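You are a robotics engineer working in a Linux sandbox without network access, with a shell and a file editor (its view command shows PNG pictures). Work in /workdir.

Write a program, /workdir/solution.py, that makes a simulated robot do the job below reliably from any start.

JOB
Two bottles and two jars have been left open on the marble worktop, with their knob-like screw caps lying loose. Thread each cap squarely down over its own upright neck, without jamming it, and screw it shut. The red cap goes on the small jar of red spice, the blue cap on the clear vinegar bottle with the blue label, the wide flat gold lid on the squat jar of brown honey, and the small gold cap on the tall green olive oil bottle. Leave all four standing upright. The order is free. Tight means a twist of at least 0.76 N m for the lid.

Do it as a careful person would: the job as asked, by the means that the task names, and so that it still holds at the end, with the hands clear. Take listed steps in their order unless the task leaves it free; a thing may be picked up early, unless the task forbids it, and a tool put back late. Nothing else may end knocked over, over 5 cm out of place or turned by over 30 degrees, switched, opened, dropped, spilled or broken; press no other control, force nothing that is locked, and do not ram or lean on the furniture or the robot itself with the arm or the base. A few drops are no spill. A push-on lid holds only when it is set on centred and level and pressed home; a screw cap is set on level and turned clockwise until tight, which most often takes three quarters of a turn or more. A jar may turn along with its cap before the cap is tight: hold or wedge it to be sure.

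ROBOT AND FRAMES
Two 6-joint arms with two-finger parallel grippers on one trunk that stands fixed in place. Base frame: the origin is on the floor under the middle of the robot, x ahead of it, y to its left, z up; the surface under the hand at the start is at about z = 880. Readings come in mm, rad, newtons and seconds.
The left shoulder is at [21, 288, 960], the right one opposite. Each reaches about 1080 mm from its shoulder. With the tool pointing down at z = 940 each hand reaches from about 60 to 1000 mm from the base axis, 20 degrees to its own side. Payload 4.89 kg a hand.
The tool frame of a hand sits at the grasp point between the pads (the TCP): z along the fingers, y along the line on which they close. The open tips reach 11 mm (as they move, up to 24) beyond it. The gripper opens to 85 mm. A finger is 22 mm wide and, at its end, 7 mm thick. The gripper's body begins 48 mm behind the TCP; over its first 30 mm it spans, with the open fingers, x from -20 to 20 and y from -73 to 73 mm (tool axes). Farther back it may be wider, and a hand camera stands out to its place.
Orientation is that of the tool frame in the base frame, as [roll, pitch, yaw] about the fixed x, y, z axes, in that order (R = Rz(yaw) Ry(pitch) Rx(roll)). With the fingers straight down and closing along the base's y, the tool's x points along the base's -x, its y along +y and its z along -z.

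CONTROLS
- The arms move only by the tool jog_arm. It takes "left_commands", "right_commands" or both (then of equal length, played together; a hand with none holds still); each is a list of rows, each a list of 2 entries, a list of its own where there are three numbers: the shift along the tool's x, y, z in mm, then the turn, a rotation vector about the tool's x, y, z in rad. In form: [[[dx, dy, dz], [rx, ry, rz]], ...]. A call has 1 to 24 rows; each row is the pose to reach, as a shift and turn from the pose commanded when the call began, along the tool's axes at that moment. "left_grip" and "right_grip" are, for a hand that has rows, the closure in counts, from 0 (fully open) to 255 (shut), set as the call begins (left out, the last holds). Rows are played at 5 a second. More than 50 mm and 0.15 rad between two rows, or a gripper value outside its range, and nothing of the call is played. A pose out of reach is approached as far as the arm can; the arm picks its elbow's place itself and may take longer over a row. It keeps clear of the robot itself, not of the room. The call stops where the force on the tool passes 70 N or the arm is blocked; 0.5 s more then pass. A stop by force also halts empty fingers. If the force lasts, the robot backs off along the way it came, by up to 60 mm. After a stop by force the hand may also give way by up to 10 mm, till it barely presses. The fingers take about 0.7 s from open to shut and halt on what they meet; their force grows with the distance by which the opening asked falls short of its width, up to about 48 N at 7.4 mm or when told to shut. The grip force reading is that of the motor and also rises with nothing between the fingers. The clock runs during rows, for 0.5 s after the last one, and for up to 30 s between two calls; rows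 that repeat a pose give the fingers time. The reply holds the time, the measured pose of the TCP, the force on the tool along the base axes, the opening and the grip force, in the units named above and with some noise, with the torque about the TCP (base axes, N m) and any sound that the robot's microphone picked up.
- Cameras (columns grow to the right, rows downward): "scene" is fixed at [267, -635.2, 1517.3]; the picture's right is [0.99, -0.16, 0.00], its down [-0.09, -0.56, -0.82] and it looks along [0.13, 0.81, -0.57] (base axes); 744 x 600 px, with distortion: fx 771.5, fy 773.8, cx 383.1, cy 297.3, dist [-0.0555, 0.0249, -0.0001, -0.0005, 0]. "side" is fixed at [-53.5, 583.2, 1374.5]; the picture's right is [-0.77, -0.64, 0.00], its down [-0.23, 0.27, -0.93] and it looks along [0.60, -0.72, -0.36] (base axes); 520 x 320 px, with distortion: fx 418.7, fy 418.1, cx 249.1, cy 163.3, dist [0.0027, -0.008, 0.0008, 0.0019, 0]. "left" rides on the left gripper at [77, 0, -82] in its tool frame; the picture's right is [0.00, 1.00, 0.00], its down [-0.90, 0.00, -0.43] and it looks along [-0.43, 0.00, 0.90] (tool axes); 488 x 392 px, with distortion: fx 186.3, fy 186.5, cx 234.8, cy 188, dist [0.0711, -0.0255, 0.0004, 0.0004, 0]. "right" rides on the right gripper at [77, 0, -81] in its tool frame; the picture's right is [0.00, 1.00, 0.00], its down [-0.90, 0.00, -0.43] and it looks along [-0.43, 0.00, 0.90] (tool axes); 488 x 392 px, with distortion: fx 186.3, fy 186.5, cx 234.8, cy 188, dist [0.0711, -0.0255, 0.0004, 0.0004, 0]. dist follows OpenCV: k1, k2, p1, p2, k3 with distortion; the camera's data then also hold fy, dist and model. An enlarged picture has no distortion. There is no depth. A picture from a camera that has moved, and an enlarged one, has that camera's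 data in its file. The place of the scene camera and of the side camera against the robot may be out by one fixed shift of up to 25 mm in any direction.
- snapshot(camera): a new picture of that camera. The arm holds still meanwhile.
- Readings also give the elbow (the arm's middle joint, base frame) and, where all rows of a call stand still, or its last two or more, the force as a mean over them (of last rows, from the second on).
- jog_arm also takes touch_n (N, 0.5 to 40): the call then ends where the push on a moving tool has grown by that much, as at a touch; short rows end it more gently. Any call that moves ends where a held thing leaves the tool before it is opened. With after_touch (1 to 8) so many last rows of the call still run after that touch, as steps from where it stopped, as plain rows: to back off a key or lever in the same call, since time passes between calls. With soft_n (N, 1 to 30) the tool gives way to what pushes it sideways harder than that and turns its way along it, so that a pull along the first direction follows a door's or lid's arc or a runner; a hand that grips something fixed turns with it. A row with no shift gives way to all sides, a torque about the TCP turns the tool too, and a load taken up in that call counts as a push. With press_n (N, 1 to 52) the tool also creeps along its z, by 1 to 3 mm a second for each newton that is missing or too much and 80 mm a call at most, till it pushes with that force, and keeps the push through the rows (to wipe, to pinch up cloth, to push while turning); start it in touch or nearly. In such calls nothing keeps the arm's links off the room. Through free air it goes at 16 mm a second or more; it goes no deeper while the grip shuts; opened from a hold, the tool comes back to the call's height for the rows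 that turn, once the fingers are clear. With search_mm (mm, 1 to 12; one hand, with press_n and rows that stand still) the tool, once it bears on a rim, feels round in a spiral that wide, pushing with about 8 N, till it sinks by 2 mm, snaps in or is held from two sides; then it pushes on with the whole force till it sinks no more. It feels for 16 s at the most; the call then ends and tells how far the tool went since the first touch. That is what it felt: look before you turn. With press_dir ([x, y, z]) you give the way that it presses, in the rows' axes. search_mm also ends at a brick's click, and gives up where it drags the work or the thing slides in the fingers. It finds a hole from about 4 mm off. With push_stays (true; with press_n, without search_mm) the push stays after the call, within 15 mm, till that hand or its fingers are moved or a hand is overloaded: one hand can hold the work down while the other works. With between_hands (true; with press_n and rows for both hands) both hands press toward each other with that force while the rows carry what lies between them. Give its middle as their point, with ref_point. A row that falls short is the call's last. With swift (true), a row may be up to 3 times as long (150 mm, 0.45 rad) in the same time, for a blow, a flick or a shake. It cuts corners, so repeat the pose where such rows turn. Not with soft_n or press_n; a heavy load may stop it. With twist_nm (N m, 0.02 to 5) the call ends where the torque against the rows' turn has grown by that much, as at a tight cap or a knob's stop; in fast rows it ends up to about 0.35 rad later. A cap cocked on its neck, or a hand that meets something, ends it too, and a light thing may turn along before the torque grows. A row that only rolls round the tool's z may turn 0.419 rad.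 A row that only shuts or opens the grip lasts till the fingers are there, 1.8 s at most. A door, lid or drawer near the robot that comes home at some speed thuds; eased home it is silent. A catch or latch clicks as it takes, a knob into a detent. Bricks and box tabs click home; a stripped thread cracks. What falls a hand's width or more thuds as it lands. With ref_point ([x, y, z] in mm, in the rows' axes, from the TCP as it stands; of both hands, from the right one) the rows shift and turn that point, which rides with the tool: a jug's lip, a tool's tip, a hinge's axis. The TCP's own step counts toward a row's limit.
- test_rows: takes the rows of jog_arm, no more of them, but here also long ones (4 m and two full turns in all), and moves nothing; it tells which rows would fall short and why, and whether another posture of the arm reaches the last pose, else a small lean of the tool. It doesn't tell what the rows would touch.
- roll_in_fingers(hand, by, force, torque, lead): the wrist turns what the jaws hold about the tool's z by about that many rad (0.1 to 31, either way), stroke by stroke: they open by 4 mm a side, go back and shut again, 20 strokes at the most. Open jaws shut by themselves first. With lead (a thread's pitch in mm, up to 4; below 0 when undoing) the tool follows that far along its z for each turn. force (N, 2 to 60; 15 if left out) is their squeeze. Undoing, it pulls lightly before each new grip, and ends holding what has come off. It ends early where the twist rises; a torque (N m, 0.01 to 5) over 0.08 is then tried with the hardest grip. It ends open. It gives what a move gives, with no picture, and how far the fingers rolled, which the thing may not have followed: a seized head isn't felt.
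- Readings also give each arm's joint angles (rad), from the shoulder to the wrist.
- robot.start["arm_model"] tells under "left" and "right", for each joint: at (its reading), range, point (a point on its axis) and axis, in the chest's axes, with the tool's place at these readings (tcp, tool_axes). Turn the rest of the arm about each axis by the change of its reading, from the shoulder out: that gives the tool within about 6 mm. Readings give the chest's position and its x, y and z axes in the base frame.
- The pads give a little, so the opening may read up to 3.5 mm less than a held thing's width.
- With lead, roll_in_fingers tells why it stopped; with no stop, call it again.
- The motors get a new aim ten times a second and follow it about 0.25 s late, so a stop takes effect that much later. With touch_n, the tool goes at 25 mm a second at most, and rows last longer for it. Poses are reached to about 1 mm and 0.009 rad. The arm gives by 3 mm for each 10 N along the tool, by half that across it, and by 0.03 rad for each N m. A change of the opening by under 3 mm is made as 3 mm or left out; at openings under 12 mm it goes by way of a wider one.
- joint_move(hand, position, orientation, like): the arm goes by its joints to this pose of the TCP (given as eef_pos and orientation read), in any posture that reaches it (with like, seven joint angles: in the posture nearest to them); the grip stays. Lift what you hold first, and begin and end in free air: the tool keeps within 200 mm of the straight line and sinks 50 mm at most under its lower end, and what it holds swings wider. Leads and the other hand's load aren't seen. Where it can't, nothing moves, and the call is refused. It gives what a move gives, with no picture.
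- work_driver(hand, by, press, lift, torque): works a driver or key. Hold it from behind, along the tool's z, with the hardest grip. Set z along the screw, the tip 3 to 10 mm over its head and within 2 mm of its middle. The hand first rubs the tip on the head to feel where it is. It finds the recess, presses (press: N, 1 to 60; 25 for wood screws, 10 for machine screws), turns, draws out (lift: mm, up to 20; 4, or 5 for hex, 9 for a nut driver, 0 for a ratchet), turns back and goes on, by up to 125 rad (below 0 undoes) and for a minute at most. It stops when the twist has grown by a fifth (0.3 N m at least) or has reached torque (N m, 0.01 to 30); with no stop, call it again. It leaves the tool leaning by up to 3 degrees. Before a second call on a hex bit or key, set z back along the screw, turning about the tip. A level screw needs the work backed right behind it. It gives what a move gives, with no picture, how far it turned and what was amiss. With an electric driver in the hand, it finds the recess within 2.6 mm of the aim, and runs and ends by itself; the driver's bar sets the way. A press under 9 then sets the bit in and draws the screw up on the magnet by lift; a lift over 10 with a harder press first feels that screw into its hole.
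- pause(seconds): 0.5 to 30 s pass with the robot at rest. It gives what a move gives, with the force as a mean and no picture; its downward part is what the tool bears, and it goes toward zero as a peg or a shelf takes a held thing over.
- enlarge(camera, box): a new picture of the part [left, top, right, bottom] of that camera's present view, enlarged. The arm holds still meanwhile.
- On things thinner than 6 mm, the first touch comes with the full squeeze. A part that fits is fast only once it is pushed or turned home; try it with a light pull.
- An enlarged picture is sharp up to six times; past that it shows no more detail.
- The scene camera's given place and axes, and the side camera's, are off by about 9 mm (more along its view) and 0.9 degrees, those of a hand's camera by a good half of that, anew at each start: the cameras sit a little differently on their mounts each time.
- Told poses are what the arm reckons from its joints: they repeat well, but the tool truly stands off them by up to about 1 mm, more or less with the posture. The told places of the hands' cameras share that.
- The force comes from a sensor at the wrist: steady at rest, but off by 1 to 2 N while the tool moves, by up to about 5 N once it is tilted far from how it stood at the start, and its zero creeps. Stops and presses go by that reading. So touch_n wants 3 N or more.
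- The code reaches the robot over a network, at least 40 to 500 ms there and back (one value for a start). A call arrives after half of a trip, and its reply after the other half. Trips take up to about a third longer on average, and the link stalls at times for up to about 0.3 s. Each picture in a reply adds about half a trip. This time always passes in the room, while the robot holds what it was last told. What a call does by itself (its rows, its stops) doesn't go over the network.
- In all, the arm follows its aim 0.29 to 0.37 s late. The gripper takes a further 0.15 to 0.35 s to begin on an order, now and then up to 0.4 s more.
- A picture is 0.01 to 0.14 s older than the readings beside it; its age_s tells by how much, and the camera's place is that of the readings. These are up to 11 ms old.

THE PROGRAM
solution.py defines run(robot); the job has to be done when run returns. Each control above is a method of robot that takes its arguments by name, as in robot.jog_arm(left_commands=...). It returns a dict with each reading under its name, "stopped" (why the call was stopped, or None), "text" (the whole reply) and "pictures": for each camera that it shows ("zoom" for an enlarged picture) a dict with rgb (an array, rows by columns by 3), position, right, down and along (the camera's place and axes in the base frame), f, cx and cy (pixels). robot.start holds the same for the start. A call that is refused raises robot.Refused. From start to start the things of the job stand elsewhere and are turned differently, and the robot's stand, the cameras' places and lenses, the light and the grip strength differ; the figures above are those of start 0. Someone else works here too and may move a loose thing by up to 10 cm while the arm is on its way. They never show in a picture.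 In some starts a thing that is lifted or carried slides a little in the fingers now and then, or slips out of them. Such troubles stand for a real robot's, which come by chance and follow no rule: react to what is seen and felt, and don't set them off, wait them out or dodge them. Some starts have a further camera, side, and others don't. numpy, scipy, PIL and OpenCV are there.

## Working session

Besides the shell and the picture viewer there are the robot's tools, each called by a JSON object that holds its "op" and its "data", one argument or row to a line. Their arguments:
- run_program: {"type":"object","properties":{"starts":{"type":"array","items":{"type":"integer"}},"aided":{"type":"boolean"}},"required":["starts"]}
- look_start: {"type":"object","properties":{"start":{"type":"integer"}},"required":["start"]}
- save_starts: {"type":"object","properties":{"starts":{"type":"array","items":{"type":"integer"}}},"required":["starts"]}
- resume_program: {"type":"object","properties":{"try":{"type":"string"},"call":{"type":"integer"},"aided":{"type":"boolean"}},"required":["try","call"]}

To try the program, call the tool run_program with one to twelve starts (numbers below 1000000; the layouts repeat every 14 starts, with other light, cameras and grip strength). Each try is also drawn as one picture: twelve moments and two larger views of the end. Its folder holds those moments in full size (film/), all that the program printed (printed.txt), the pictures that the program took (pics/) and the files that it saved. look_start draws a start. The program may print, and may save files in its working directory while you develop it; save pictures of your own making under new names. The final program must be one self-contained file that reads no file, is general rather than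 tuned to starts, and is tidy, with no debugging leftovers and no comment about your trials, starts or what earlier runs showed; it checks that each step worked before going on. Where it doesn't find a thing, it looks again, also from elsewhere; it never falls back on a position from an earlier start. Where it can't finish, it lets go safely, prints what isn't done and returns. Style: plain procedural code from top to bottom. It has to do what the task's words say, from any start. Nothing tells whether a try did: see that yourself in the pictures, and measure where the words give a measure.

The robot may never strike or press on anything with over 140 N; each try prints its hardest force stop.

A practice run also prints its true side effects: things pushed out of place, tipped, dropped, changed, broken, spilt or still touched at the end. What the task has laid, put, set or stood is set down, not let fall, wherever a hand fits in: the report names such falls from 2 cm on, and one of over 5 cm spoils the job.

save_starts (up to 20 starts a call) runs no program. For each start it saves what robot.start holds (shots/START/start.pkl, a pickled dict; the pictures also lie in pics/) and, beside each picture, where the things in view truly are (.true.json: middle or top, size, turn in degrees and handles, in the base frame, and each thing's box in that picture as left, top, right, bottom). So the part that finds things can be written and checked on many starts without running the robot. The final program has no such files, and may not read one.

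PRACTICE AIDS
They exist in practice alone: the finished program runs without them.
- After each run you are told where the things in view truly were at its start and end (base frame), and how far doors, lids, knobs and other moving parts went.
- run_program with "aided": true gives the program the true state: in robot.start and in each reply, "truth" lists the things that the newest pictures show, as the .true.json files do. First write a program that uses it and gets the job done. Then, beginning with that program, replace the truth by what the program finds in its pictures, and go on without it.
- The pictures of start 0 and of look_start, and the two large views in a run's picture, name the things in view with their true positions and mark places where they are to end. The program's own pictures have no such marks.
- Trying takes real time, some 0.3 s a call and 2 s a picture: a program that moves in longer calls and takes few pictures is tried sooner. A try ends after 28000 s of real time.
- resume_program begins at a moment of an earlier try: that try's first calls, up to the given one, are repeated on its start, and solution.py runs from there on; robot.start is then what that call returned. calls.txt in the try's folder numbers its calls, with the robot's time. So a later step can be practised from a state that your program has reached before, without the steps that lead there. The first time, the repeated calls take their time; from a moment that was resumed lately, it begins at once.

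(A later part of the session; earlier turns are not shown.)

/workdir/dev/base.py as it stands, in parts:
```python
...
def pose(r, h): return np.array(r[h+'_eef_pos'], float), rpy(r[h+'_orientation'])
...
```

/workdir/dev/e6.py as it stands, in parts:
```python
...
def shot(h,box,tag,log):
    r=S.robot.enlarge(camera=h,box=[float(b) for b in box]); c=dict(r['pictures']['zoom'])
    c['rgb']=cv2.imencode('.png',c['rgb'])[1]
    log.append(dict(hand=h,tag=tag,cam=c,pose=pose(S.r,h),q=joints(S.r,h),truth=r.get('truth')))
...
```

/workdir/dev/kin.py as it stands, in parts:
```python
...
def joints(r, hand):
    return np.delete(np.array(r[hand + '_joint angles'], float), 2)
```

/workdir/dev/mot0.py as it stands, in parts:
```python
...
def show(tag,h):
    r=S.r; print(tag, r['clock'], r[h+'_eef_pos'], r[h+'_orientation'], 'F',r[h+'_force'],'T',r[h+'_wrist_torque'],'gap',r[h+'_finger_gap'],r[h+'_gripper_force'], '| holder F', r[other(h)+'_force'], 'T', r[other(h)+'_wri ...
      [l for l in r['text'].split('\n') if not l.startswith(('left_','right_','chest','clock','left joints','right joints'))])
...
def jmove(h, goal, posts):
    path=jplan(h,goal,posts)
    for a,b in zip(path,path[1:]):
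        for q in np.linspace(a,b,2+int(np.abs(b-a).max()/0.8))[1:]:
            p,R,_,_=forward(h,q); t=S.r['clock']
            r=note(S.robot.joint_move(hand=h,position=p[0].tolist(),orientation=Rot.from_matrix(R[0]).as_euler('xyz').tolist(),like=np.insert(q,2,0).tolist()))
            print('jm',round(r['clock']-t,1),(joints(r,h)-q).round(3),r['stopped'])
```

{"op": "resume_program", "data": {
  "try": "004_start0",
  "call": 19,
  "aided": true
}}

```text
start 0: the program ran to its end; ended at 108 s after 30 calls; force stops 0; side effects: vinegar is still touched; vinegar/cap is still touched; picture: runs/009_start0/film.png
truly, at the start (base frame, mm): spice jar middle [447.0, -11.0, 930.0], turned 130.0 degrees; honey jar middle [536.0, 95.0, 928.0], turned -90.0 degrees; bottle of white vinegar middle [492.0, -223.0, 996.0], turned 58.0 degrees; olive oil bottle middle [522.0, 183.0, 1024.0], turned -110.0 degrees; lid middle [370.0, -100.0, 889.0], turned 90.0 degrees
truly, at the end (base frame, mm): spice jar middle [447.0, -11.0, 930.0], turned 130.0 degrees; honey jar middle [536.0, 95.0, 928.0], turned -90.0 degrees; bottle of white vinegar middle [491.0, -222.0, 997.0], turned 56.0 degrees; olive oil bottle middle [522.0, 183.0, 1024.0], turned -110.0 degrees; lid middle [491.0, -222.0, 1130.0], turned 100.0 degrees; egg middle [629.0, -246.0, 904.0], turned 77.0 degrees; egg middle [630.0, -191.0, 904.0], turned 77.0 degrees; egg dish middle [665.0, -210.0, 894.0], turned 90.0 degrees; granite pestle middle [570.0, -385.0, 898.0], turned 90.0 degrees; egg middle [696.0, -245.0, 904.0], turned 78.0 degrees; egg middle [696.0, -192.0, 904.0], turned 80.0 degrees; granite mortar middle [657.0, -385.0, 913.0], turned 90.0 degrees; lid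 middle [370.0, 40.0, 889.0], turned 90.0 degrees; salt mill top middle [610.0, -510.0, 1009.0], turned to 0.0 degrees (shut 0.0, open 360.0); salt mill middle [610.0, -510.0, 934.0], turned 90.0 degrees; peeled garlic clove middle [784.0, -363.0, 893.0], turned 84.0 degrees
truly, parts that move: salt mill top turns from 0 (shut) to 360 (open) degrees: 0 at the start, 0 to 0 on the way, 0 at the end; pepper mill top turns from 0 (shut) to 360 (open) degrees: 0 at the start, 0 to 0 on the way, 0 at the end

  touch [492.4, -219.7, 1137.8] [3.142, 0.002, 3.141] F [-0.4, 0.3, 0.1] Tz 0.02 gap 31.4 | F [-1.7, 0.0, 0.5] Tz 0.18 [([492.0, -220.0, 1122.0], 100.0, 0)] []
  press [492.2, -219.5, 1137.7] [-3.14, 0.004, 3.141] F [-0.6, 0.2, 6.7] Tz 0.01 gap 31.4 | F [-1.0, -0.6, -0.6] Tz 0.15 [([492.0, -220.0, 1122.0], 100.0, 0)] []
  up [492.0, -219.6, 1154.3] [3.142, 0.002, 3.141] F [0.5, 0.3, -0.2] Tz -0.01 gap 31.4 | F [-1.7, -0.2, 0.1] Tz 0.17 [([491.0, -220.0, 1139.0], 100.0, 0)] []
above [-4, 0] [488.4, -223.2, 1142.8] [3.142, 0.002, 3.141] F [-0.1, 0.5, -0.1] Tz 0.01 gap 31.4 | F [-1.7, -0.3, 0.3] Tz 0.17 [([488.0, -223.0, 1127.0], 100.0, 0)] []
STOP touch
  touch [488.3, -223.1, 1137.8] [3.142, 0.004, 3.141] F [0.1, 0.3, 0.2] Tz 0.0 gap 31.4 | F [-1.9, 0.1, 0.3] Tz 0.17 [([488.0, -223.0, 1122.0], 100.0, 0)] []
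  press [488.4, -222.9, 1137.8] [3.14, 0.0, 3.141] F [-1.2, 0.1, 6.7] Tz -0.02 gap 31.4 | F [-1.0, -0.1, 0.1] Tz 0.2 [([488.0, -223.0, 1122.0], 100.0, 0)] []
STOP stopped in row 4 (right hand): it sank and bears again, or is held from two sides; the commanded pose is now the measured one
  search [492.9, -223.3, 1126.4] [3.133, -0.012, 3.14] F [0.2, 0.2, 0.2] Tz -0.03 gap 31.4 | F [-2.2, -1.0, 0.9] Tz 0.32 [([492.0, -223.0, 1111.0], 100.0, 1)] ['the right tool went since the first touch: [4.4, -0.4, -11.4]']
  up [493.1, -223.3, 1146.4] [3.133, -0.012, 3.14] F [-0.3, 0.2, -0.2] Tz 0.0 gap 30.7 | F [-2.1, 0.2, 0.6] Tz 0.2 [([492.0, -223.0, 1131.0], 100.0, 1)] []
above [0, 6] [492.2, -217.6, 1142.2] [-3.14, -0.003, 3.139] F [-0.2, 0.0, 0.0] Tz 0.0 gap 30.7 | F [-2.0, 0.0, 0.4] Tz 0.22 [([491.0, -217.0, 1127.0], 100.0, 0)] []
STOP touch
  touch [491.8, -217.3, 1138.1] [-3.14, -0.003, 3.139] F [-0.1, 0.2, 1.1] Tz 0.01 gap 30.7 | F [-2.4, 0.4, 0.3] Tz 0.21 [([491.0, -217.0, 1122.0], 100.0, 0)] []
  press [492.2, -216.9, 1138.0] [-3.14, -0.005, 3.139] F [-0.4, 0.6, 9.4] Tz 0.0 gap 30.7 | F [-2.4, 1.0, -0.8] Tz 0.19 [([491.0, -217.0, 1122.0], 100.0, 0)] []
STOP stopped in row 4 (right hand): it sank and bears again, or is held from two sides; the commanded pose is now the measured one
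  search [491.4, -221.9, 1126.2] [3.138, 0.037, 3.14] F [0.5, 0.1, 0.3] Tz -0.01 gap 31.4 | F [-2.3, -1.8, 0.4] Tz 0.32 [([491.0, -222.0, 1111.0], 100.0, 0)] ['the right tool went since the first touch: [-1.0, -4.9, -11.7]']
  up [490.9, -221.9, 1146.2] [3.138, 0.037, 3.14] F [0.3, 0.3, -0.3] Tz 0.0 gap 31.4 | F [-2.3, -0.4, -0.5] Tz 0.18 [([491.0, -222.0, 1130.0], 100.0, 0)] []
```

```bash
cd /workdir; cat $(ls -d runs/*/ | tail -1)printed.txt | cut -c1-420
```

```text
above [1, 0] [493.3, -223.1, 1141.9] [-3.14, 0.0, -3.138] F [0.1, 0.3, 0.0] Tz 0.01 gap 31.4 | F [-3.1, 0.1, 0.9] Tz 0.22 [([493.0, -223.0, 1126.0], 99.0, 0)] []
STOP touch
  touch [492.9, -223.1, 1126.2] [3.138, -0.002, 3.138] F [-0.2, -0.5, 0.8] Tz -0.03 gap 31.4 | F [-2.1, -1.0, 0.2] Tz 0.3 [([492.0, -223.0, 1111.0], 99.0, 0)] []
  press [492.8, -223.3, 1126.1] [3.14, 0.002, 3.138] F [-1.1, 0.0, 7.1] Tz -0.03 gap 31.4 | F [-1.5, -1.8, 0.2] Tz 0.29 [([492.0, -223.0, 1111.0], 99.0, 0)] []
  up [492.8, -223.1, 1142.9] [3.138, 0.0, 3.14] F [0.2, 0.4, 0.0] Tz -0.01 gap 31.4 | F [-1.9, 0.4, 0.5] Tz 0.1 [([492.0, -223.0, 1127.0], 99.0, 0)] []
above [2, 0] [493.8, -223.4, 1141.9] [3.138, 0.0, 3.14] F [-0.1, 0.5, -0.3] Tz 0.01 gap 31.4 | F [-1.9, 0.5, 0.5] Tz 0.09 [([493.0, -223.0, 1126.0], 99.0, 0)] []
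STOP touch
  touch [493.6, -222.2, 1138.1] [-3.136, -0.002, 3.14] F [-0.7, 0.5, 0.5] Tz 0.01 gap 31.4 | F [-1.2, -0.1, 0.3] Tz 0.08 [([493.0, -222.0, 1122.0], 99.0, 0)] []
  press [494.0, -222.2, 1138.1] [-3.135, -0.005, 3.14] F [-2.7, 0.3, 9.8] Tz 0.01 gap 31.4 | F [0.5, -0.2, 0.2] Tz 0.08 [([493.0, -222.0, 1122.0], 99.0, 1)] []
  up [494.4, -222.5, 1154.2] [-3.136, -0.002, 3.14] F [0.0, 0.3, -0.3] Tz 0.0 gap 31.4 | F [-1.4, -0.1, 0.4] Tz 0.12 [([494.0, -222.0, 1138.0], 99.0, 0)] []
above [3, 0] [494.6, -222.9, 1142.4] [3.138, 0.0, 3.14] F [-0.2, 0.2, 0.3] Tz 0.0 gap 31.4 | F [-1.4, -0.3, 0.2] Tz 0.1 [([494.0, -223.0, 1126.0], 99.0, 0)] []
STOP touch
  touch [495.0, -223.1, 1138.0] [3.138, 0.0, 3.14] F [-0.3, 0.1, 1.3] Tz 0.0 gap 31.4 | F [-0.8, -0.8, 0.4] Tz 0.11 [([494.0, -223.0, 1122.0], 99.0, 0)] []
  press [494.9, -223.0, 1137.9] [3.14, 0.0, 3.14] F [-0.4, 0.6, 7.6] Tz 0.01 gap 31.4 | F [-1.4, -0.2, -0.1] Tz 0.12 [([494.0, -223.0, 1122.0], 99.0, 0)] []
  up [495.0, -222.9, 1154.6] [3.138, 0.0, 3.14] F [0.3, 0.0, -0.2] Tz -0.01 gap 31.4 | F [-1.1, -0.6, 0.3] Tz 0.13 [([494.0, -223.0, 1139.0], 99.0, 0)] []
above [0, 2] [491.9, -221.7, 1141.7] [-3.136, -0.002, -3.135] F [-0.1, 0.5, 0.2] Tz 0.01 gap 31.4 | F [-0.9, -0.1, 0.2] Tz 0.08 [([491.0, -222.0, 1126.0], 100.0, 0)] []
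STOP touch
  touch [492.2, -221.5, 1137.9] [3.142, 0.002, 3.141] F [-0.6, -0.2, 0.6] Tz 0.01 gap 31.4 | F [-0.9, -0.3, 0.5] Tz 0.11 [([491.0, -221.0, 1122.0], 100.0, 0)] []
  press [492.1, -221.5, 1137.8] [-3.14, 0.004, 3.141] F [-0.6, 0.1, 6.8] Tz 0.0 gap 31.4 | F [-1.4, -0.4, -0.2] Tz 0.18 [([491.0, -221.0, 1122.0], 100.0, 0)] []
  up [491.2, -221.3, 1154.2] [3.142, 0.002, 3.141] F [-0.1, 0.1, -0.4] Tz -0.01 gap 31.4 | F [-1.6, -0.2, 0.1] Tz 0.16 [([490.0, -221.0, 1138.0], 100.0, 0)] []
above [0, 3] [492.2, -219.6, 1142.1] [3.142, 0.002, 3.141] F [0.2, 0.2, 0.1] Tz 0.01 gap 31.4 | F [-1.8, -0.3, 0.6] Tz 0.18 [([491.0, -220.0, 1126.0], 100.0, 0)] []
STOP touch
  touch [492.4, -219.7, 1137.8] [3.142, 0.002, 3.141] F [-0.4, 0.3, 0.1] Tz 0.02 gap 31.4 | F [-1.7, 0.0, 0.5] Tz 0.18 [([492.0, -220.0, 1122.0], 100.0, 0)] []
  press [492.2, -219.5, 1137.7] [-3.14, 0.004, 3.141] F [-0.6, 0.2, 6.7] Tz 0.01 gap 31.4 | F [-1.0, -0.6, -0.6] Tz 0.15 [([492.0, -220.0, 1122.0], 100.0, 0)] []
  up [492.0, -219.6, 1154.3] [3.142, 0.002, 3.141] F [0.5, 0.3, -0.2] Tz -0.01 gap 31.4 | F [-1.7, -0.2, 0.1] Tz 0.17 [([491.0, -220.0, 1139.0], 100.0, 0)] []
above [-4, 0] [488.4, -223.2, 1142.8] [3.142, 0.002, 3.141] F [-0.1, 0.5, -0.1] Tz 0.01 gap 31.4 | F [-1.7, -0.3, 0.3] Tz 0.17 [([488.0, -223.0, 1127.0], 100.0, 0)] []
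STOP touch
  touch [488.3, -223.1, 1137.8] [3.142, 0.004, 3.141] F [0.1, 0.3, 0.2] Tz 0.0 gap 31.4 | F [-1.9, 0.1, 0.3] Tz 0.17 [([488.0, -223.0, 1122.0], 100.0, 0)] []
  press [488.4, -222.9, 1137.8] [3.14, 0.0, 3.141] F [-1.2, 0.1, 6.7] Tz -0.02 gap 31.4 | F [-1.0, -0.1, 0.1] Tz 0.2 [([488.0, -223.0, 1122.0], 100.0, 0)] []
STOP stopped in row 4 (right hand): it sank and bears again, or is held from two sides; the commanded pose is now the measured one
  search [492.9, -223.3, 1126.4] [3.133, -0.012, 3.14] F [0.2, 0.2, 0.2] Tz -0.03 gap 31.4 | F [-2.2, -1.0, 0.9] Tz 0.32 [([492.0, -223.0, 1111.0], 100.0, 1)] ['the right tool went since the first touch: [4.4, -0.4, -11.4]']
  up [493.1, -223.3, 1146.4] [3.133, -0.012, 3.14] F [-0.3, 0.2, -0.2] Tz 0.0 gap 30.7 | F [-2.1, 0.2, 0.6] Tz 0.2 [([492.0, -223.0, 1131.0], 100.0, 1)] []
above [0, 6] [492.2, -217.6, 1142.2] [-3.14, -0.003, 3.139] F [-0.2, 0.0, 0.0] Tz 0.0 gap 30.7 | F [-2.0, 0.0, 0.4] Tz 0.22 [([491.0, -217.0, 1127.0], 100.0, 0)] []
STOP touch
  touch [491.8, -217.3, 1138.1] [-3.14, -0.003, 3.139] F [-0.1, 0.2, 1.1] Tz 0.01 gap 30.7 | F [-2.4, 0.4, 0.3] Tz 0.21 [([491.0, -217.0, 1122.0], 100.0, 0)] []
  press [492.2, -216.9, 1138.0] [-3.14, -0.005, 3.139] F [-0.4, 0.6, 9.4] Tz 0.0 gap 30.7 | F [-2.4, 1.0, -0.8] Tz 0.19 [([491.0, -217.0, 1122.0], 100.0, 0)] []
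STOP stopped in row 4 (right hand): it sank and bears again, or is held from two sides; the commanded pose is now the measured one
  search [491.4, -221.9, 1126.2] [3.138, 0.037, 3.14] F [0.5, 0.1, 0.3] Tz -0.01 gap 31.4 | F [-2.3, -1.8, 0.4] Tz 0.32 [([491.0, -222.0, 1111.0], 100.0, 0)] ['the right tool went since the first touch: [-1.0, -4.9, -11.7]']
  up [490.9, -221.9, 1146.2] [3.138, 0.037, 3.14] F [0.3, 0.3, -0.3] Tz 0.0 gap 31.4 | F [-2.3, -0.4, -0.5] Tz 0.18 [([491.0, -222.0, 1130.0], 100.0, 0)] []
```

```bash
cd /workdir/dev && cat > det.py <<'EOF'
def ramp(x, a, b):
    return np.clip((x - a) / (b - a), 0, 1)

def colours(rgb, white):
    h, s, v = cv2.split(cv2.cvtColor((cv2.GaussianBlur(rgb, (3, 3), 0.7) / white).astype(np.float32), cv2.COLOR_RGB2HSV))
    def hue(middle, half, soft):
        return ramp(np.abs((h - middle + 180) % 360 - 180), half + soft, half)
    lit = ramp(v, 0.2, 0.35)
    return {'red': hue(2, 14, 5) * ramp(s, 0.3, 0.5) * ramp(v, 0.45, 0.65),
            'gold': hue(49, 10, 5) * ramp(s, 0.25, 0.45) * lit,
            'blue': hue(222, 16, 10) * ramp(s, 0.2, 0.4) * lit,
            'green': hue(105, 35, 12) * ramp(s, 0.08, 0.22) * ramp(v, 0.05, 0.15),
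            'brown': ramp(v, 0.5, 0.3) * (0.3 + 0.7 * hue(5, 25, 20) * ramp(s, 0.08, 0.25))}

def white_of(rgb):
    px = rgb.reshape(-1, 3).astype(float)
    level = px.mean(1)
    return np.median(px[level > np.percentile(level, 50)], 0)
EOF
cat > t5.py <<'EOF'
from base import *
exec(open('det.py').read())
ims=[]
def vis(rgb):
    m=colours(rgb,white_of(rgb)); o=np.zeros(rgb.shape)
    for k,c in dict(red=(0,0,255),gold=(0,220,255),blue=(255,80,0),green=(0,200,0),brown=(255,0,255)).items(): o+=m[k][...,None]*c
    return np.vstack([rgb[:,:,::-1],o.clip(0,255).astype('u1')])
for f in ('008_start0','008_start10'):
    D=pickle.load(open(f'../runs/{f}/data.pkl','rb'))
    E=[e for e in D['log'] if e['tag'] in ('survey0','survey5','survey6','survey1')]
    ims.append(np.hstack([vis(cv2.imdecode(E[i]['cam']['rgb'],1)) for i in (1,2,6,7)]))
cv2.imwrite('../pics/my_s.png',cv2.resize(np.vstack(ims),None,fx=.8,fy=.8,interpolation=cv2.INTER_AREA))
EOF
python3 t5.py
```

```text
(no output)
```

View /workdir/pics/my_s.png

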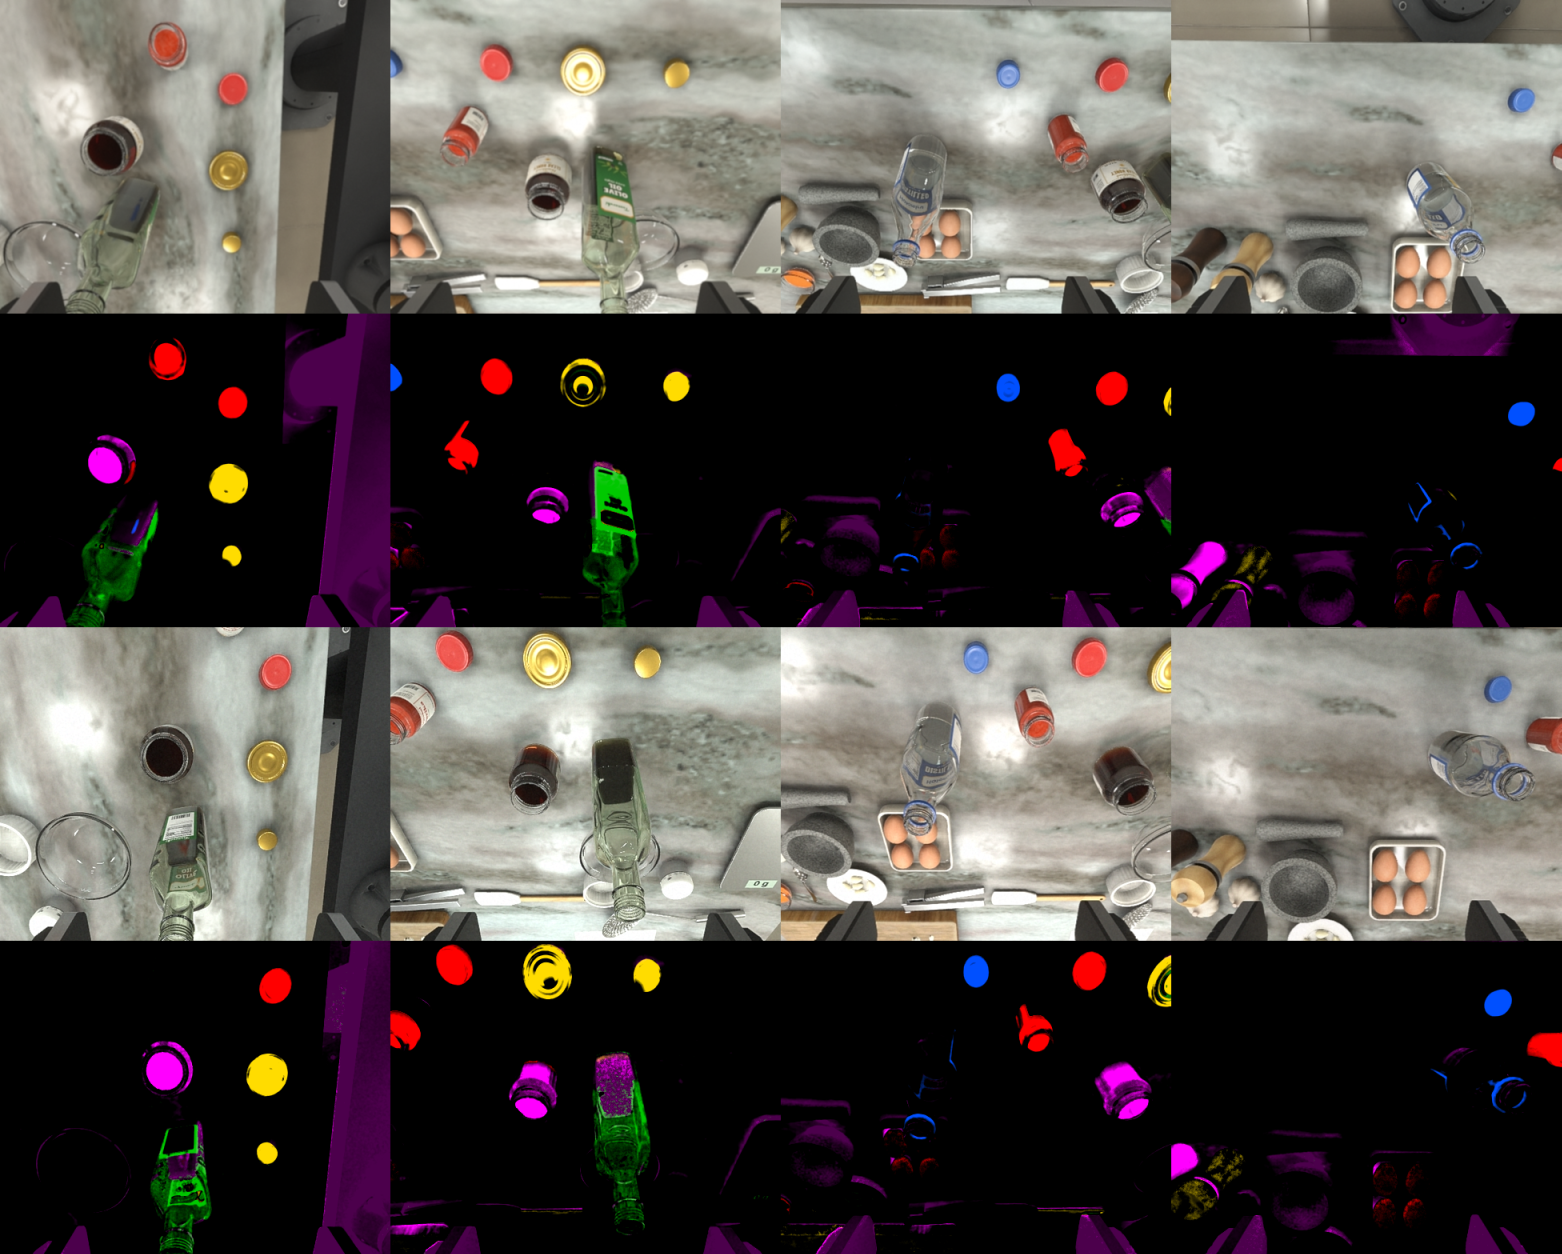

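```bash
mkdir -p /workdir/dev/src && cd /workdir/dev/src && cat > a_head.py <<'EOF'
"""Screw four loose caps onto their bottles and jars.

One hand holds the vessel from the side while the other sets the cap on from above and turns it tight.
Lengths are in mm and angles in rad, in the base frame; heights in the tables are above the worktop.
"""
import itertools

import cv2
import numpy as np
from scipy.optimize import least_squares
from scipy.signal import fftconvolve
from scipy.spatial.distance import cdist
from scipy.spatial.transform import Rotation

# outline: (radius, height) of stacked cylinders; rings: radii of the round edges seen from above;
# patches: (height, radius, share) of discs in which at least that share shows the thing's colour.
VESSELS = {
    'vinegar bottle': dict(cap='blue cap', width=66, height=233, outline=[(33, 160), (26, 185), (17, 233)],
                           grips=(75, 100, 125), rings=(9, 17), colour='blue', patches=[(213, 20, 0.1)]),
    'spice jar': dict(cap='red cap', width=43, height=100, outline=[(22, 82), (19, 100)],
                      grips=(48, 58), rings=(11, 19), colour='red', patches=[(50, 16, 0.6), (80, 16, 0.6)]),
    'oil bottle': dict(cap='small gold cap', width=62, height=288, outline=[(40, 210), (28, 228), (16, 288)],
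                       grips=(90, 125, 160), rings=(9, 17), colour='green',
                       patches=[(120, 28, 0.3), (200, 28, 0.3)]),
    'honey jar': dict(cap='gold lid', width=70, height=96, outline=[(35, 78), (29, 96)],
                      grips=(42, 52), rings=(19, 30), colour='brown', patches=[(50, 24, 0.6), (80, 24, 0.6)]),
}
CAPS = {
    'blue cap': dict(width=32, height=18, rings=(12, 19), colour='blue'),
    'red cap': dict(width=39, height=18, rings=(15, 22), colour='red'),
    'gold lid': dict(width=60, height=14, rings=(22, 33), colour='gold'),
    'small gold cap': dict(width=33, height=20, rings=(12, 19), colour='gold'),
}
THINGS = {**VESSELS, **CAPS}
TIGHT = 0.76
WORKTOP = 880.0

HANDS = ('left', 'right')
OTHER = {'left': 'right', 'right': 'left'}
SIDE = {'left': 1, 'right': -1}
UP = np.array([0.0, 0.0, 1.0])
DOWN = np.diag([-1.0, 1.0, -1.0])
STILL = [[0, 0, 0], [0, 0, 0]]

# The left arm; the right one is its mirror image.
ARM_FOOT = np.array([60.0, 420.0, 960.0])
JOINT_LOW = np.array([-2.9, -1.6, 0.25, -1.1, -2.85, -2.98])
JOINT_HIGH = np.array([2.9, 1.9, 2.8, 4.7, 2.85, 2.98])
REST = {1: np.array([-0.45, -0.4, 1.35, 0.95, np.pi / 2, -0.45]),
        -1: np.array([-0.3, -0.75, 1.7, -0.7, -1.2, 0.0])}
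MAST = (-70, 0, 40, 2000)
FINGER_BALLS = 46
CAMERA_PLACE = np.array([77.0, 0.0, -81.0])
CAMERA_AXES = Rotation.from_euler('zy', [np.pi / 2, -0.4445]).as_matrix()


EOF
cat > b_geom.py <<'EOF'
# ---------------------------------------------------------------- the robot's shape

def turn(axis, angle):
    return Rotation.from_euler(axis, angle).as_matrix()


def forward(hand, q):
    """For rows of joint angles: the tool's places and axes, and balls that cover the arm."""
    q1, q2, q3, q4, q5, q6 = np.atleast_2d(q).T[:, :, None]
    out = np.hstack([np.cos(q1), -np.sin(q1), 0 * q1])
    side = np.cross(UP, out)
    shoulder = ARM_FOOT - 138 * side
    upper_end = shoulder + 425 * (np.sin(q2) * out + np.cos(q2) * UP)
    elbow = upper_end + 131 * side
    wrist1 = elbow + 392 * (np.sin(q2 + q3) * out + np.cos(q2 + q3) * UP)
    wrist2 = wrist1 - 127 * side
    pitch = q2 + q3 - q4
    link = np.cos(pitch) * out - np.sin(pitch) * UP
    wrist3 = wrist2 + 100 * link
    z = -np.cos(q5) * side - np.sin(q5) * np.cross(link, side)
    x = -np.cos(q6) * link + np.sin(q6) * np.cross(z, link)
    rods = [((shoulder + upper_end) / 2, upper_end, 56, 4), (upper_end - 15 * side, elbow + 10 * side, 64, 3),
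            (elbow, wrist1, 46, 9), (wrist1 + 20 * side, wrist2, 46, 4), (wrist2 - 20 * link, wrist3, 46, 4),
            (wrist3 - 20 * z, wrist3 + 115 * z, 42, 6)]
    centres = np.concatenate([np.linspace(a, b, n, axis=1) for a, b, _, n in rods], 1)
    radii = np.concatenate([np.full(n, r) for _, _, r, n in rods])
    mirror = np.array([1, SIDE[hand], 1])
    axes = np.stack([x * mirror, np.cross(z * mirror, x * mirror), z * mirror], -1)
    return (wrist3 + 242 * z) * mirror, axes, centres * mirror, radii


def inverse(hand, places, axes, flip=1):
    """Joint angles for tool poses, with the wrist bent one way or the other; nan where out of reach."""
    mirror = np.array([1, SIDE[hand], 1])
    places = np.atleast_2d(places) * mirror
    axes = np.broadcast_to(axes, (len(places), 3, 3))
    x, z = axes[:, :, 0] * mirror, axes[:, :, 2] * mirror
    wrist3 = places - 242 * z - ARM_FOOT
    with np.errstate(invalid='ignore'):
        q1 = -np.arctan2(wrist3[:, 1], wrist3[:, 0]) - np.arcsin(134 / np.hypot(wrist3[:, 0], wrist3[:, 1]))
        out = np.stack([np.cos(q1), -np.sin(q1), 0 * q1], -1)
        q5 = flip * np.arccos(-np.vecdot(z, np.cross(UP, out)))
        pitch = np.arctan2(-flip * np.vecdot(z, out), -flip * z[:, 2])
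        link = np.cos(pitch)[:, None] * out - np.sin(pitch)[:, None] * UP
        wrist2 = wrist3 - 100 * link
        reach, rise = np.vecdot(wrist2, out), wrist2[:, 2]
        q3 = np.arccos((reach ** 2 + rise ** 2 - 425 ** 2 - 392 ** 2) / (2 * 425 * 392))
    q2 = np.arctan2(reach, rise) - np.arctan2(392 * np.sin(q3), 425 + 392 * np.cos(q3))
    q4 = (q2 + q3 - pitch + 1.3) % (2 * np.pi) - 1.3
    q6 = np.arctan2(np.vecdot(x, np.cross(z, link)), -np.vecdot(x, link))
    q = np.stack([q1, q2, q3, q4, q5, q6], -1)
    q[~np.all((q > JOINT_LOW) & (q < JOINT_HIGH), -1) | (np.abs(q5) < 0.3)] = np.nan
    return q


def tip_reach(gap):
    """How far the finger tips reach beyond the TCP at this opening."""
    return np.sqrt(57 ** 2 - (gap / 2 - 6) ** 2) - 32.6


def hand_balls(gap):
    """Balls (x, y, z, radius) in the tool frame that cover the fingers, then the body and the camera."""
    half, tip = gap / 2, tip_reach(gap)
    fingers, body = [], [(79, 0, -96, 22), (55, 0, -112, 10)]
    for s in (-1, 1):
        fingers += [(x, s * (half + 3.5), tip - 3.5, 4) for x in (-8, 0, 8)]
        fingers += [(x, s * (half + 6.5), tip - d, 7) for x in (-5, 5) for d in (12, 23, 34)]
        for x in (-10, 10):
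            fingers += [(x, s * y, z, 11) for y, z in np.linspace([half + 21, tip - 50], [58, -60 - 0.28 * gap], 4)]
            fingers += [(x, s * y, z, 11) for y, z in np.linspace([half + 8, tip - 47], [16, -64], 3)]
        body += [(0, s * 12, -67, 21), (0, s * 26, -83, 20), (-43, s * 6, -91, 13), (-43, s * 6, -107, 13)]
    body += [(26 * np.cos(a), 26 * np.sin(a), -110, 14) for a in np.arange(8) * np.pi / 4]
    return np.array(fingers + body)


def arm_balls(hand, q, gap):
    """Centres (poses x balls x 3) and radii of the balls that cover a hand and then its arm."""
    places, axes, centres, radii = forward(hand, q)
    balls = hand_balls(gap)
    hand_centres = places[:, None] + balls[:, :3] @ axes.transpose(0, 2, 1)
    return np.concatenate([hand_centres, centres], 1), np.concatenate([balls[:, 3], radii])


def posts_of(state, names):
    """Upright cylinders (x, y, radius, top) that cover these things."""
    posts = []
    for name in names:
        thing = THINGS[name]
        outline = thing.get('outline', [(thing['width'] / 2, thing['height'])])
        if name in state['capped']:
            outline = outline + [(CAPS[thing['cap']]['width'] / 2, thing['height'] + 8)]
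        posts += [(*state['place'][name], radius, state['table'] + top) for radius, top in outline]
    return posts


def posts_around(state, but=()):
    return posts_of(state, [name for name in state['place'] if name not in but]) + [MAST]


def gap_to_posts(balls, posts):
    """For each pose, the least distance between the balls and the posts; -inf for one out of reach."""
    centres, radii = balls
    gaps = np.full(centres.shape[:-1], np.inf)
    for x, y, radius, top in posts:
        beside = np.hypot(centres[..., 0] - x, centres[..., 1] - y) - radius
        above = centres[..., 2] - top
        outside = np.hypot(np.maximum(beside, 0), np.maximum(above, 0))
        gaps = np.minimum(gaps, outside + np.minimum(np.maximum(beside, above), 0) - radii)
    return np.nan_to_num(gaps.min(-1), nan=-np.inf)


def gap_to_level(balls, near_x, z):
    """For each pose, how far the balls keep out of the space beyond near_x and under z."""
    centres, radii = balls
    return (np.maximum(near_x - centres[..., 0], centres[..., 2] - z) - radii).min(-1)


def gap_to_arm(balls, other):
    """For each pose, the least distance between the balls and those of the other arm in one pose."""
    centres, radii = balls
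    gaps = (cdist(centres.reshape(-1, 3), other[0][0]) - other[1]).min(-1).reshape(centres.shape[:-1]) - radii
    return np.nan_to_num(gaps.min(-1), nan=-np.inf)


EOF
cat > c_move.py <<'EOF'
# ---------------------------------------------------------------- moving

def pose_of(state, hand):
    now = state['now']
    return np.array(now[hand + '_eef_pos'], float), turn('xyz', now[hand + '_orientation'])


def joints_of(state, hand):
    return np.delete(np.array(state['now'][hand + '_joint angles'], float), 2)


def opening_of(state, hand):
    return float(np.clip(state['now'][hand + '_finger_gap'], 0, 85))


def twist_of(state, hand):
    return state['now'][hand + '_wrist_torque'][2]


def standing_balls(state, hand):
    return arm_balls(hand, joints_of(state, hand), opening_of(state, hand))


def room_for(state, hand, q, but=(), gap=None):
    """For each row of joint angles, the distance to the things and (less a margin) to the other arm."""
    balls = arm_balls(hand, q, opening_of(state, hand) if gap is None else gap)
    return np.minimum(gap_to_posts(balls, posts_around(state, but)),
                      gap_to_arm(balls, standing_balls(state, OTHER[hand])))


def row_to(start, place, axes):
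    return [(start[1].T @ (place - start[0])).tolist(), Rotation.from_matrix(start[1].T @ axes).as_rotvec().tolist()]


def play(state, paths, **options):
    """Run each hand through its list of poses. Returns why the robot stopped early, or None."""
    count = max(len(poses) for poses in paths.values())
    paths = {hand: poses + poses[-1:] * (count - len(poses)) for hand, poses in paths.items()}
    for first in range(0, count, 21):
        rows = {hand + '_commands': [row_to(state['aim'][hand], *pose) for pose in poses[first:first + 21]]
                for hand, poses in paths.items()}
        state['now'] = now = state['robot'].jog_arm(**rows, **options)
        short = 'out of reach' in now['text']
        for hand, poses in paths.items():
            state['aim'][hand] = poses[first:first + 21][-1]
            if now['stopped'] or short or 'press_n' in options:
                place, axes = pose_of(state, hand)
                load = now[hand + '_force'][2] if 'press_n' in options else 0
                state['aim'][hand] = (place - 0.3 * load * UP, axes)
        if short:
            raise RuntimeError('an arm fell short of its pose')
        if now['stopped']:
            return now['stopped']
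    return None


def line(start, end, step=45.0, swivel=0.14):
    """Poses along a straight line, no more than a step or a swivel apart."""
    spin = Rotation.from_matrix(start[1].T @ end[1]).as_rotvec()
    count = int(max(np.linalg.norm(end[0] - start[0]) / step, np.linalg.norm(spin) / swivel)) + 1
    return [(start[0] + (end[0] - start[0]) * t, start[1] @ Rotation.from_rotvec(spin * t).as_matrix())
            for t in np.arange(1, count + 1) / count]


def glide(state, hand, place, axes, step=45.0, **options):
    """Move straight to a pose. Only with touch_n may the move be stopped; then it tells so."""
    poses = line(state['aim'][hand], (place, axes), step)
    stopped = play(state, {hand: poses + poses[-1:]}, **options)
    if stopped and 'touch_n' not in options:
        raise RuntimeError(f'the {hand} hand was stopped on its way')
    return stopped


def settle(state, hand, place, axes):
    """Take out what is left between the measured pose and the wanted one."""
    for _ in range(3):
        measured = pose_of(state, hand)
        shift, spin = row_to(measured, place, axes)
        if np.linalg.norm(shift) < 0.6 and np.linalg.norm(spin[:2]) < 0.007:
            break
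        state['aim'][hand] = measured
        glide(state, hand, place, axes)
    state['aim'][hand] = (place, axes)


def counts(gap):
    return int(np.clip(255 * (1 - gap / 85), 0, 255))


def grip(state, hand, gap):
    play(state, {hand: [state['aim'][hand]]}, **{hand + '_grip': counts(gap)})
    return opening_of(state, hand)


def crossing(hand, start, end):
    """Poses along a straight line, with the hand rolled the way round that the last joint allows."""
    ends = np.vstack([inverse(hand, *start), inverse(hand, *end)])
    if np.isnan(ends).any():
        raise RuntimeError(f'the {hand} hand cannot reach its pose')
    change = ends[1] - ends[0]
    spin = max(abs(change[5] - change[0]), np.abs(change[1:5]).max() / 2,
               Rotation.from_matrix(start[1].T @ end[1]).magnitude())
    count = int(max(np.linalg.norm(end[0] - start[0]) / 45, spin / 0.13)) + 2
    axes = forward(hand, np.linspace(*ends, count))[1]
    return list(zip(np.linspace(start[0], end[0], count)[1:], axes[1:]))


def travel(state, hand, place, axes, but=(), gap=None):
    """Take a hand that points down to a pose: up as far as needed, across, and down."""
    start = state['aim'][hand]
    low = max(start[0][2], place[2])
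    ends = np.vstack([inverse(hand, *start), inverse(hand, place, axes)])
    near = np.linalg.norm(place[:2] - start[0][:2]) < 15 and abs(ends[1, 5] - ends[0, 5]) < 0.2
    tight = room_for(state, hand, ends, but).min()
    for height in np.arange(low if near else max(low, state['table'] + 60), state['table'] + 500, 20):
        over_start, over_end = (np.append(start[0][:2], height), start[1]), (np.append(place[:2], height), axes)
        if np.isnan(inverse(hand, *over_start)).any() or np.isnan(inverse(hand, *over_end)).any():
            break
        across = crossing(hand, over_start, over_end)
        dense = [p for a, b in zip([over_start] + across, across) for p in line(a, b, 15, 0.1)]
        q = inverse(hand, np.array([p for p, _ in dense]), np.array([a for _, a in dense]))
        if room_for(state, hand, q, but).min() >= (min(tight - 3, 25) if near else 25):
            rise = line(start, over_start) + [over_start] if height > start[0][2] + 2 else []
            sink = [over_end] + line(over_end, (place, axes), 35) if height > place[2] + 2 else []
            options = {} if gap is None else {hand + '_grip': counts(gap)}
            if play(state, {hand: rise + across + sink + [(place, axes)]}, **options):
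                raise RuntimeError(f'the {hand} hand was stopped on its way')
            return
    raise RuntimeError(f'there is no clear way for the {hand} hand')


def swing_route(state, hand, goal):
    """Joint waypoints that keep the arm high over the worktop and clear of everything known."""
    start = joints_of(state, hand)
    margin = min(25, room_for(state, hand, np.array([start, goal])).min() - 2)
    other, posts = standing_balls(state, OTHER[hand]), posts_around(state)

    def clear(a, b, spacing=0.04):
        balls = arm_balls(hand, np.linspace(a, b, 2 + int(np.abs(b - a).max() / spacing)), 85)
        if gap_to_level(balls, 230, state['table'] + 175).min() < 0 or gap_to_posts(balls, posts).min() < margin:
            return False
        centres, radii = balls
        own = np.linalg.norm(centres[:, :-30, None] - centres[:, None, -30:-14], axis=-1)
        return (own - radii[:-30, None] - radii[-30:-14]).min() > 10 and gap_to_arm(balls, other).min() > margin + 10

    if clear(start, goal):
        return [start, goal]
    random = np.random.default_rng(0)
    for spread in np.linspace(0.15, 1.2, 1500):
        shares = np.sort(random.uniform(0.1, 0.9, (random.integers(1, 3), 1)), 0)
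        vias = start + shares * (goal - start) + spread * random.normal(size=(len(shares), 6)) * [.6, .6, .6, 1, 1, 1]
        route = [start, *vias, goal]
        if np.all((vias > JOINT_LOW) & (vias < JOINT_HIGH)) and np.abs(vias[:, 4]).min() > 0.3:
            if all(clear(a, b, spacing) for spacing in (0.4, 0.04) for a, b in zip(route, route[1:])):
                return route
    raise RuntimeError(f'there is no clear way for the {hand} arm')


def swing(state, hand, goal):
    """Move an arm by its joints, in short legs, to any posture high over the worktop."""
    if np.abs(joints_of(state, hand) - goal).max() < 0.03:
        return
    route = swing_route(state, hand, goal)
    for a, b in zip(route, route[1:]):
        for q in np.linspace(a, b, 2 + int(np.abs(b - a).max() / 1.2))[1:]:
            if abs(q[4]) < 0.25:
                continue
            places, axes = forward(hand, q)[:2]
            state['now'] = state['robot'].joint_move(
                hand=hand, position=places[0].tolist(), like=np.insert(q, 2, 0).tolist(),
                orientation=Rotation.from_matrix(axes[0]).as_euler('xyz').tolist())
            state['aim'][hand] = (places[0], axes[0])
            if state['now']['stopped'] or np.abs(joints_of(state, hand) - q).max() > 0.3:
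                state['aim'][hand] = pose_of(state, hand)
                raise RuntimeError(f'the {hand} arm was stopped on its way')


def rest(state, hand, flip=1):
    """Take an arm out of the way, to its own side."""
    q = joints_of(state, hand)
    if flip > 0 and q[4] > 0 and pose_of(state, hand)[1][2, 2] < -0.85:
        if np.abs(q - REST[1]).max() > 0.03:
            places, axes = forward(hand, REST[1])[:2]
            travel(state, hand, places[0], axes[0])
    else:
        swing(state, hand, REST[flip])


EOF
cat > d_see.py <<'EOF'
# ---------------------------------------------------------------- seeing

def picture(state, hand, zoom, middle):
    """An enlarged picture round a direction (tool axes), with the camera's place as seen from the TCP."""
    whole = state['robot'].start['pictures'][hand]
    height, width = whole['rgb'].shape[:2]
    ray = np.asarray(middle, float) @ CAMERA_AXES
    half = np.array([width, height]) / (2 * zoom)
    centre = np.clip(whole['f'] * ray[:2] / ray[2] + [whole['cx'], whole['cy']], half, [width, height] - half)
    box = np.concatenate([centre - half, centre + half])
    view = dict(state['robot'].enlarge(camera=hand, box=box.tolist())['pictures']['zoom'])
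    view['axes'] = Rotation.from_matrix(np.column_stack([view['right'], view['down'], view['along']])).as_matrix()
    view['position'] = pose_of(state, hand)[0] + view['axes'] @ CAMERA_AXES.T @ CAMERA_PLACE
    view['hand'] = hand
    return view


def mounted(view, mount):
    """The camera's true place and axes, given how it sits on its mount (shift and turn)."""
    return view['position'] + view['axes'] @ mount[:3], view['axes'] @ Rotation.from_rotvec(mount[3:6]).as_matrix()


def project(view, mount, points):
    centre, axes = mounted(view, mount)
    local = (points - centre) @ axes
    return view['f'] * local[..., :2] / np.maximum(local[..., 2:], 1e-3) + [view['cx'], view['cy']]


def unproject(view, mount, pixels, z):
    centre, axes = mounted(view, mount)
    rays = (pixels - [view['cx'], view['cy']]) / view['f'] @ axes[:, :2].T + axes[:, 2]
    return centre + rays * (z - centre[2]) / rays[..., 2:]


def seen_from_above(view, mount, image, xs, ys, z):
    """An image of this view laid onto the level z; nan outside the picture and where the fingers may be."""
    image = image.astype(np.float32)
    image[max(int(view['cy'] + 0.12 * view['f']), 0):] = np.nan
    points = np.stack(np.broadcast_arrays(xs[:, None], ys[None, :], z), -1)
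    pixels = np.clip(project(view, mount, points), -9, 9999).astype(np.float32)
    return cv2.remap(image, pixels, None, cv2.INTER_LINEAR, borderValue=(np.nan,) * 4)


def matches(a, b, reach, half=14):
    """Rows (i, j in a, i, j in b) of patches of grain that two maps share."""
    found = []
    margin = half + reach
    for i, j in itertools.product(*(range(margin, n - margin, 16) for n in a.shape)):
        window = np.s_[i - half:i + half + 1, j - half:j + half + 1]
        if not (np.isfinite(a[i, j] + b[i, j]) and 0.004 < a[window].std() < 0.1 and np.isfinite(b[window]).all()):
            continue
        around = np.nan_to_num(b[i - margin:i + margin + 1, j - margin:j + margin + 1])
        score = cv2.matchTemplate(around, a[window], cv2.TM_CCOEFF_NORMED)
        u, v = np.unravel_index(score.argmax(), score.shape)
        if score[u, v] > 0.65 and 0 < u < 2 * reach and 0 < v < 2 * reach:
            s = score[u - 1:u + 2, v - 1:v + 2]
            mixed = (s[0, 2] + s[2, 0] - s[2, 2] - s[0, 0]) / 4
            bend = [[2 * s[1, 1] - s[2, 1] - s[0, 1], mixed], [mixed, 2 * s[1, 1] - s[1, 2] - s[1, 0]]]
            if np.linalg.eigvalsh(bend)[0] > 0.02:
                du, dv = np.linalg.solve(bend, [(s[2, 1] - s[0, 1]) / 2, (s[1, 2] - s[1, 0]) / 2])
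                found.append([i, j, i + u + du - reach, j + v + dv - reach])
    return np.reshape(found, (-1, 4))


def fit_mount(views):
    """The camera's shift and turn on its mount, and the worktop's rise, that make the marble's grain agree."""
    cell = 1.5
    xs, ys = np.arange(180, 850, cell), np.arange(-700, 700, cell)
    spread = np.array([6, 6, 6, 0.01, 0.01, 0.01, 3])
    mount = np.zeros(7)
    for reach, scales in ((30, (4, 1)), (5, (0.7,))):
        z = WORKTOP + mount[6]
        grains = []
        for view in views:
            flat = seen_from_above(view, mount, np.log(view['rgb'].mean(2) + 10), xs, ys, z)
            grains.append(cv2.GaussianBlur(flat, (5, 5), 0.8) - cv2.GaussianBlur(flat, (17, 17), 4))
        pairs = []
        for i, j in itertools.combinations(range(len(views)), 2):
            found = matches(grains[i], grains[j], reach) * cell + [xs[0], ys[0]] * 2
            pairs.append([(views[k], project(views[k], mount, np.insert(ends, 2, z, axis=1)))
                          for k, ends in ((i, found[:, :2]), (j, found[:, 2:]))])

        def misfit(guess):
            ends = [[unproject(view, guess, pixels, WORKTOP + guess[6]) for view, pixels in pair] for pair in pairs]
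            return np.concatenate([(a - b)[:, :2].ravel() for a, b in ends] + [guess / spread])

        for scale in scales:
            fit = least_squares(misfit, mount, loss='cauchy', f_scale=scale, x_scale=spread)
            mount = fit.x
    print('DBG mount', mount.round(4), len(fit.fun) // 2, np.median(np.abs(fit.fun)))
    return mount if np.sum(np.abs(fit.fun) < 1) > 200 else None


def ramp(x, zero, one):
    return np.clip((x - zero) / (one - zero), 0, 1)


def white_of(views):
    """The colour of the marble's brighter half, which stands for white."""
    pixels = np.concatenate([view['rgb'][::4, ::4].reshape(-1, 3) for view in views]).astype(float)
    return np.median(pixels[pixels.sum(1) >= np.median(pixels.sum(1))], 0)


def colour_map(view, colour):
    """How much each pixel looks like this colour, from 0 to 1."""
    balanced = cv2.GaussianBlur(view['rgb'], (3, 3), 0.7) / white_of([view])
    h, s, v = cv2.split(cv2.cvtColor(balanced.astype(np.float32), cv2.COLOR_RGB2HSV))
    middle, half, soft = {'red': (2, 14, 5), 'gold': (49, 10, 5), 'blue': (222, 16, 10), 'green': (105, 35, 12),
                          'brown': (5, 25, 20)}[colour]
    hue = ramp(np.abs((h - middle + 180) % 360 - 180), half + soft, half)
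    if colour == 'red':
        return hue * ramp(s, 0.3, 0.5) * ramp(v, 0.45, 0.65)
    if colour == 'green':
        return hue * ramp(s, 0.08, 0.22) * ramp(v, 0.05, 0.15)
    if colour == 'brown':
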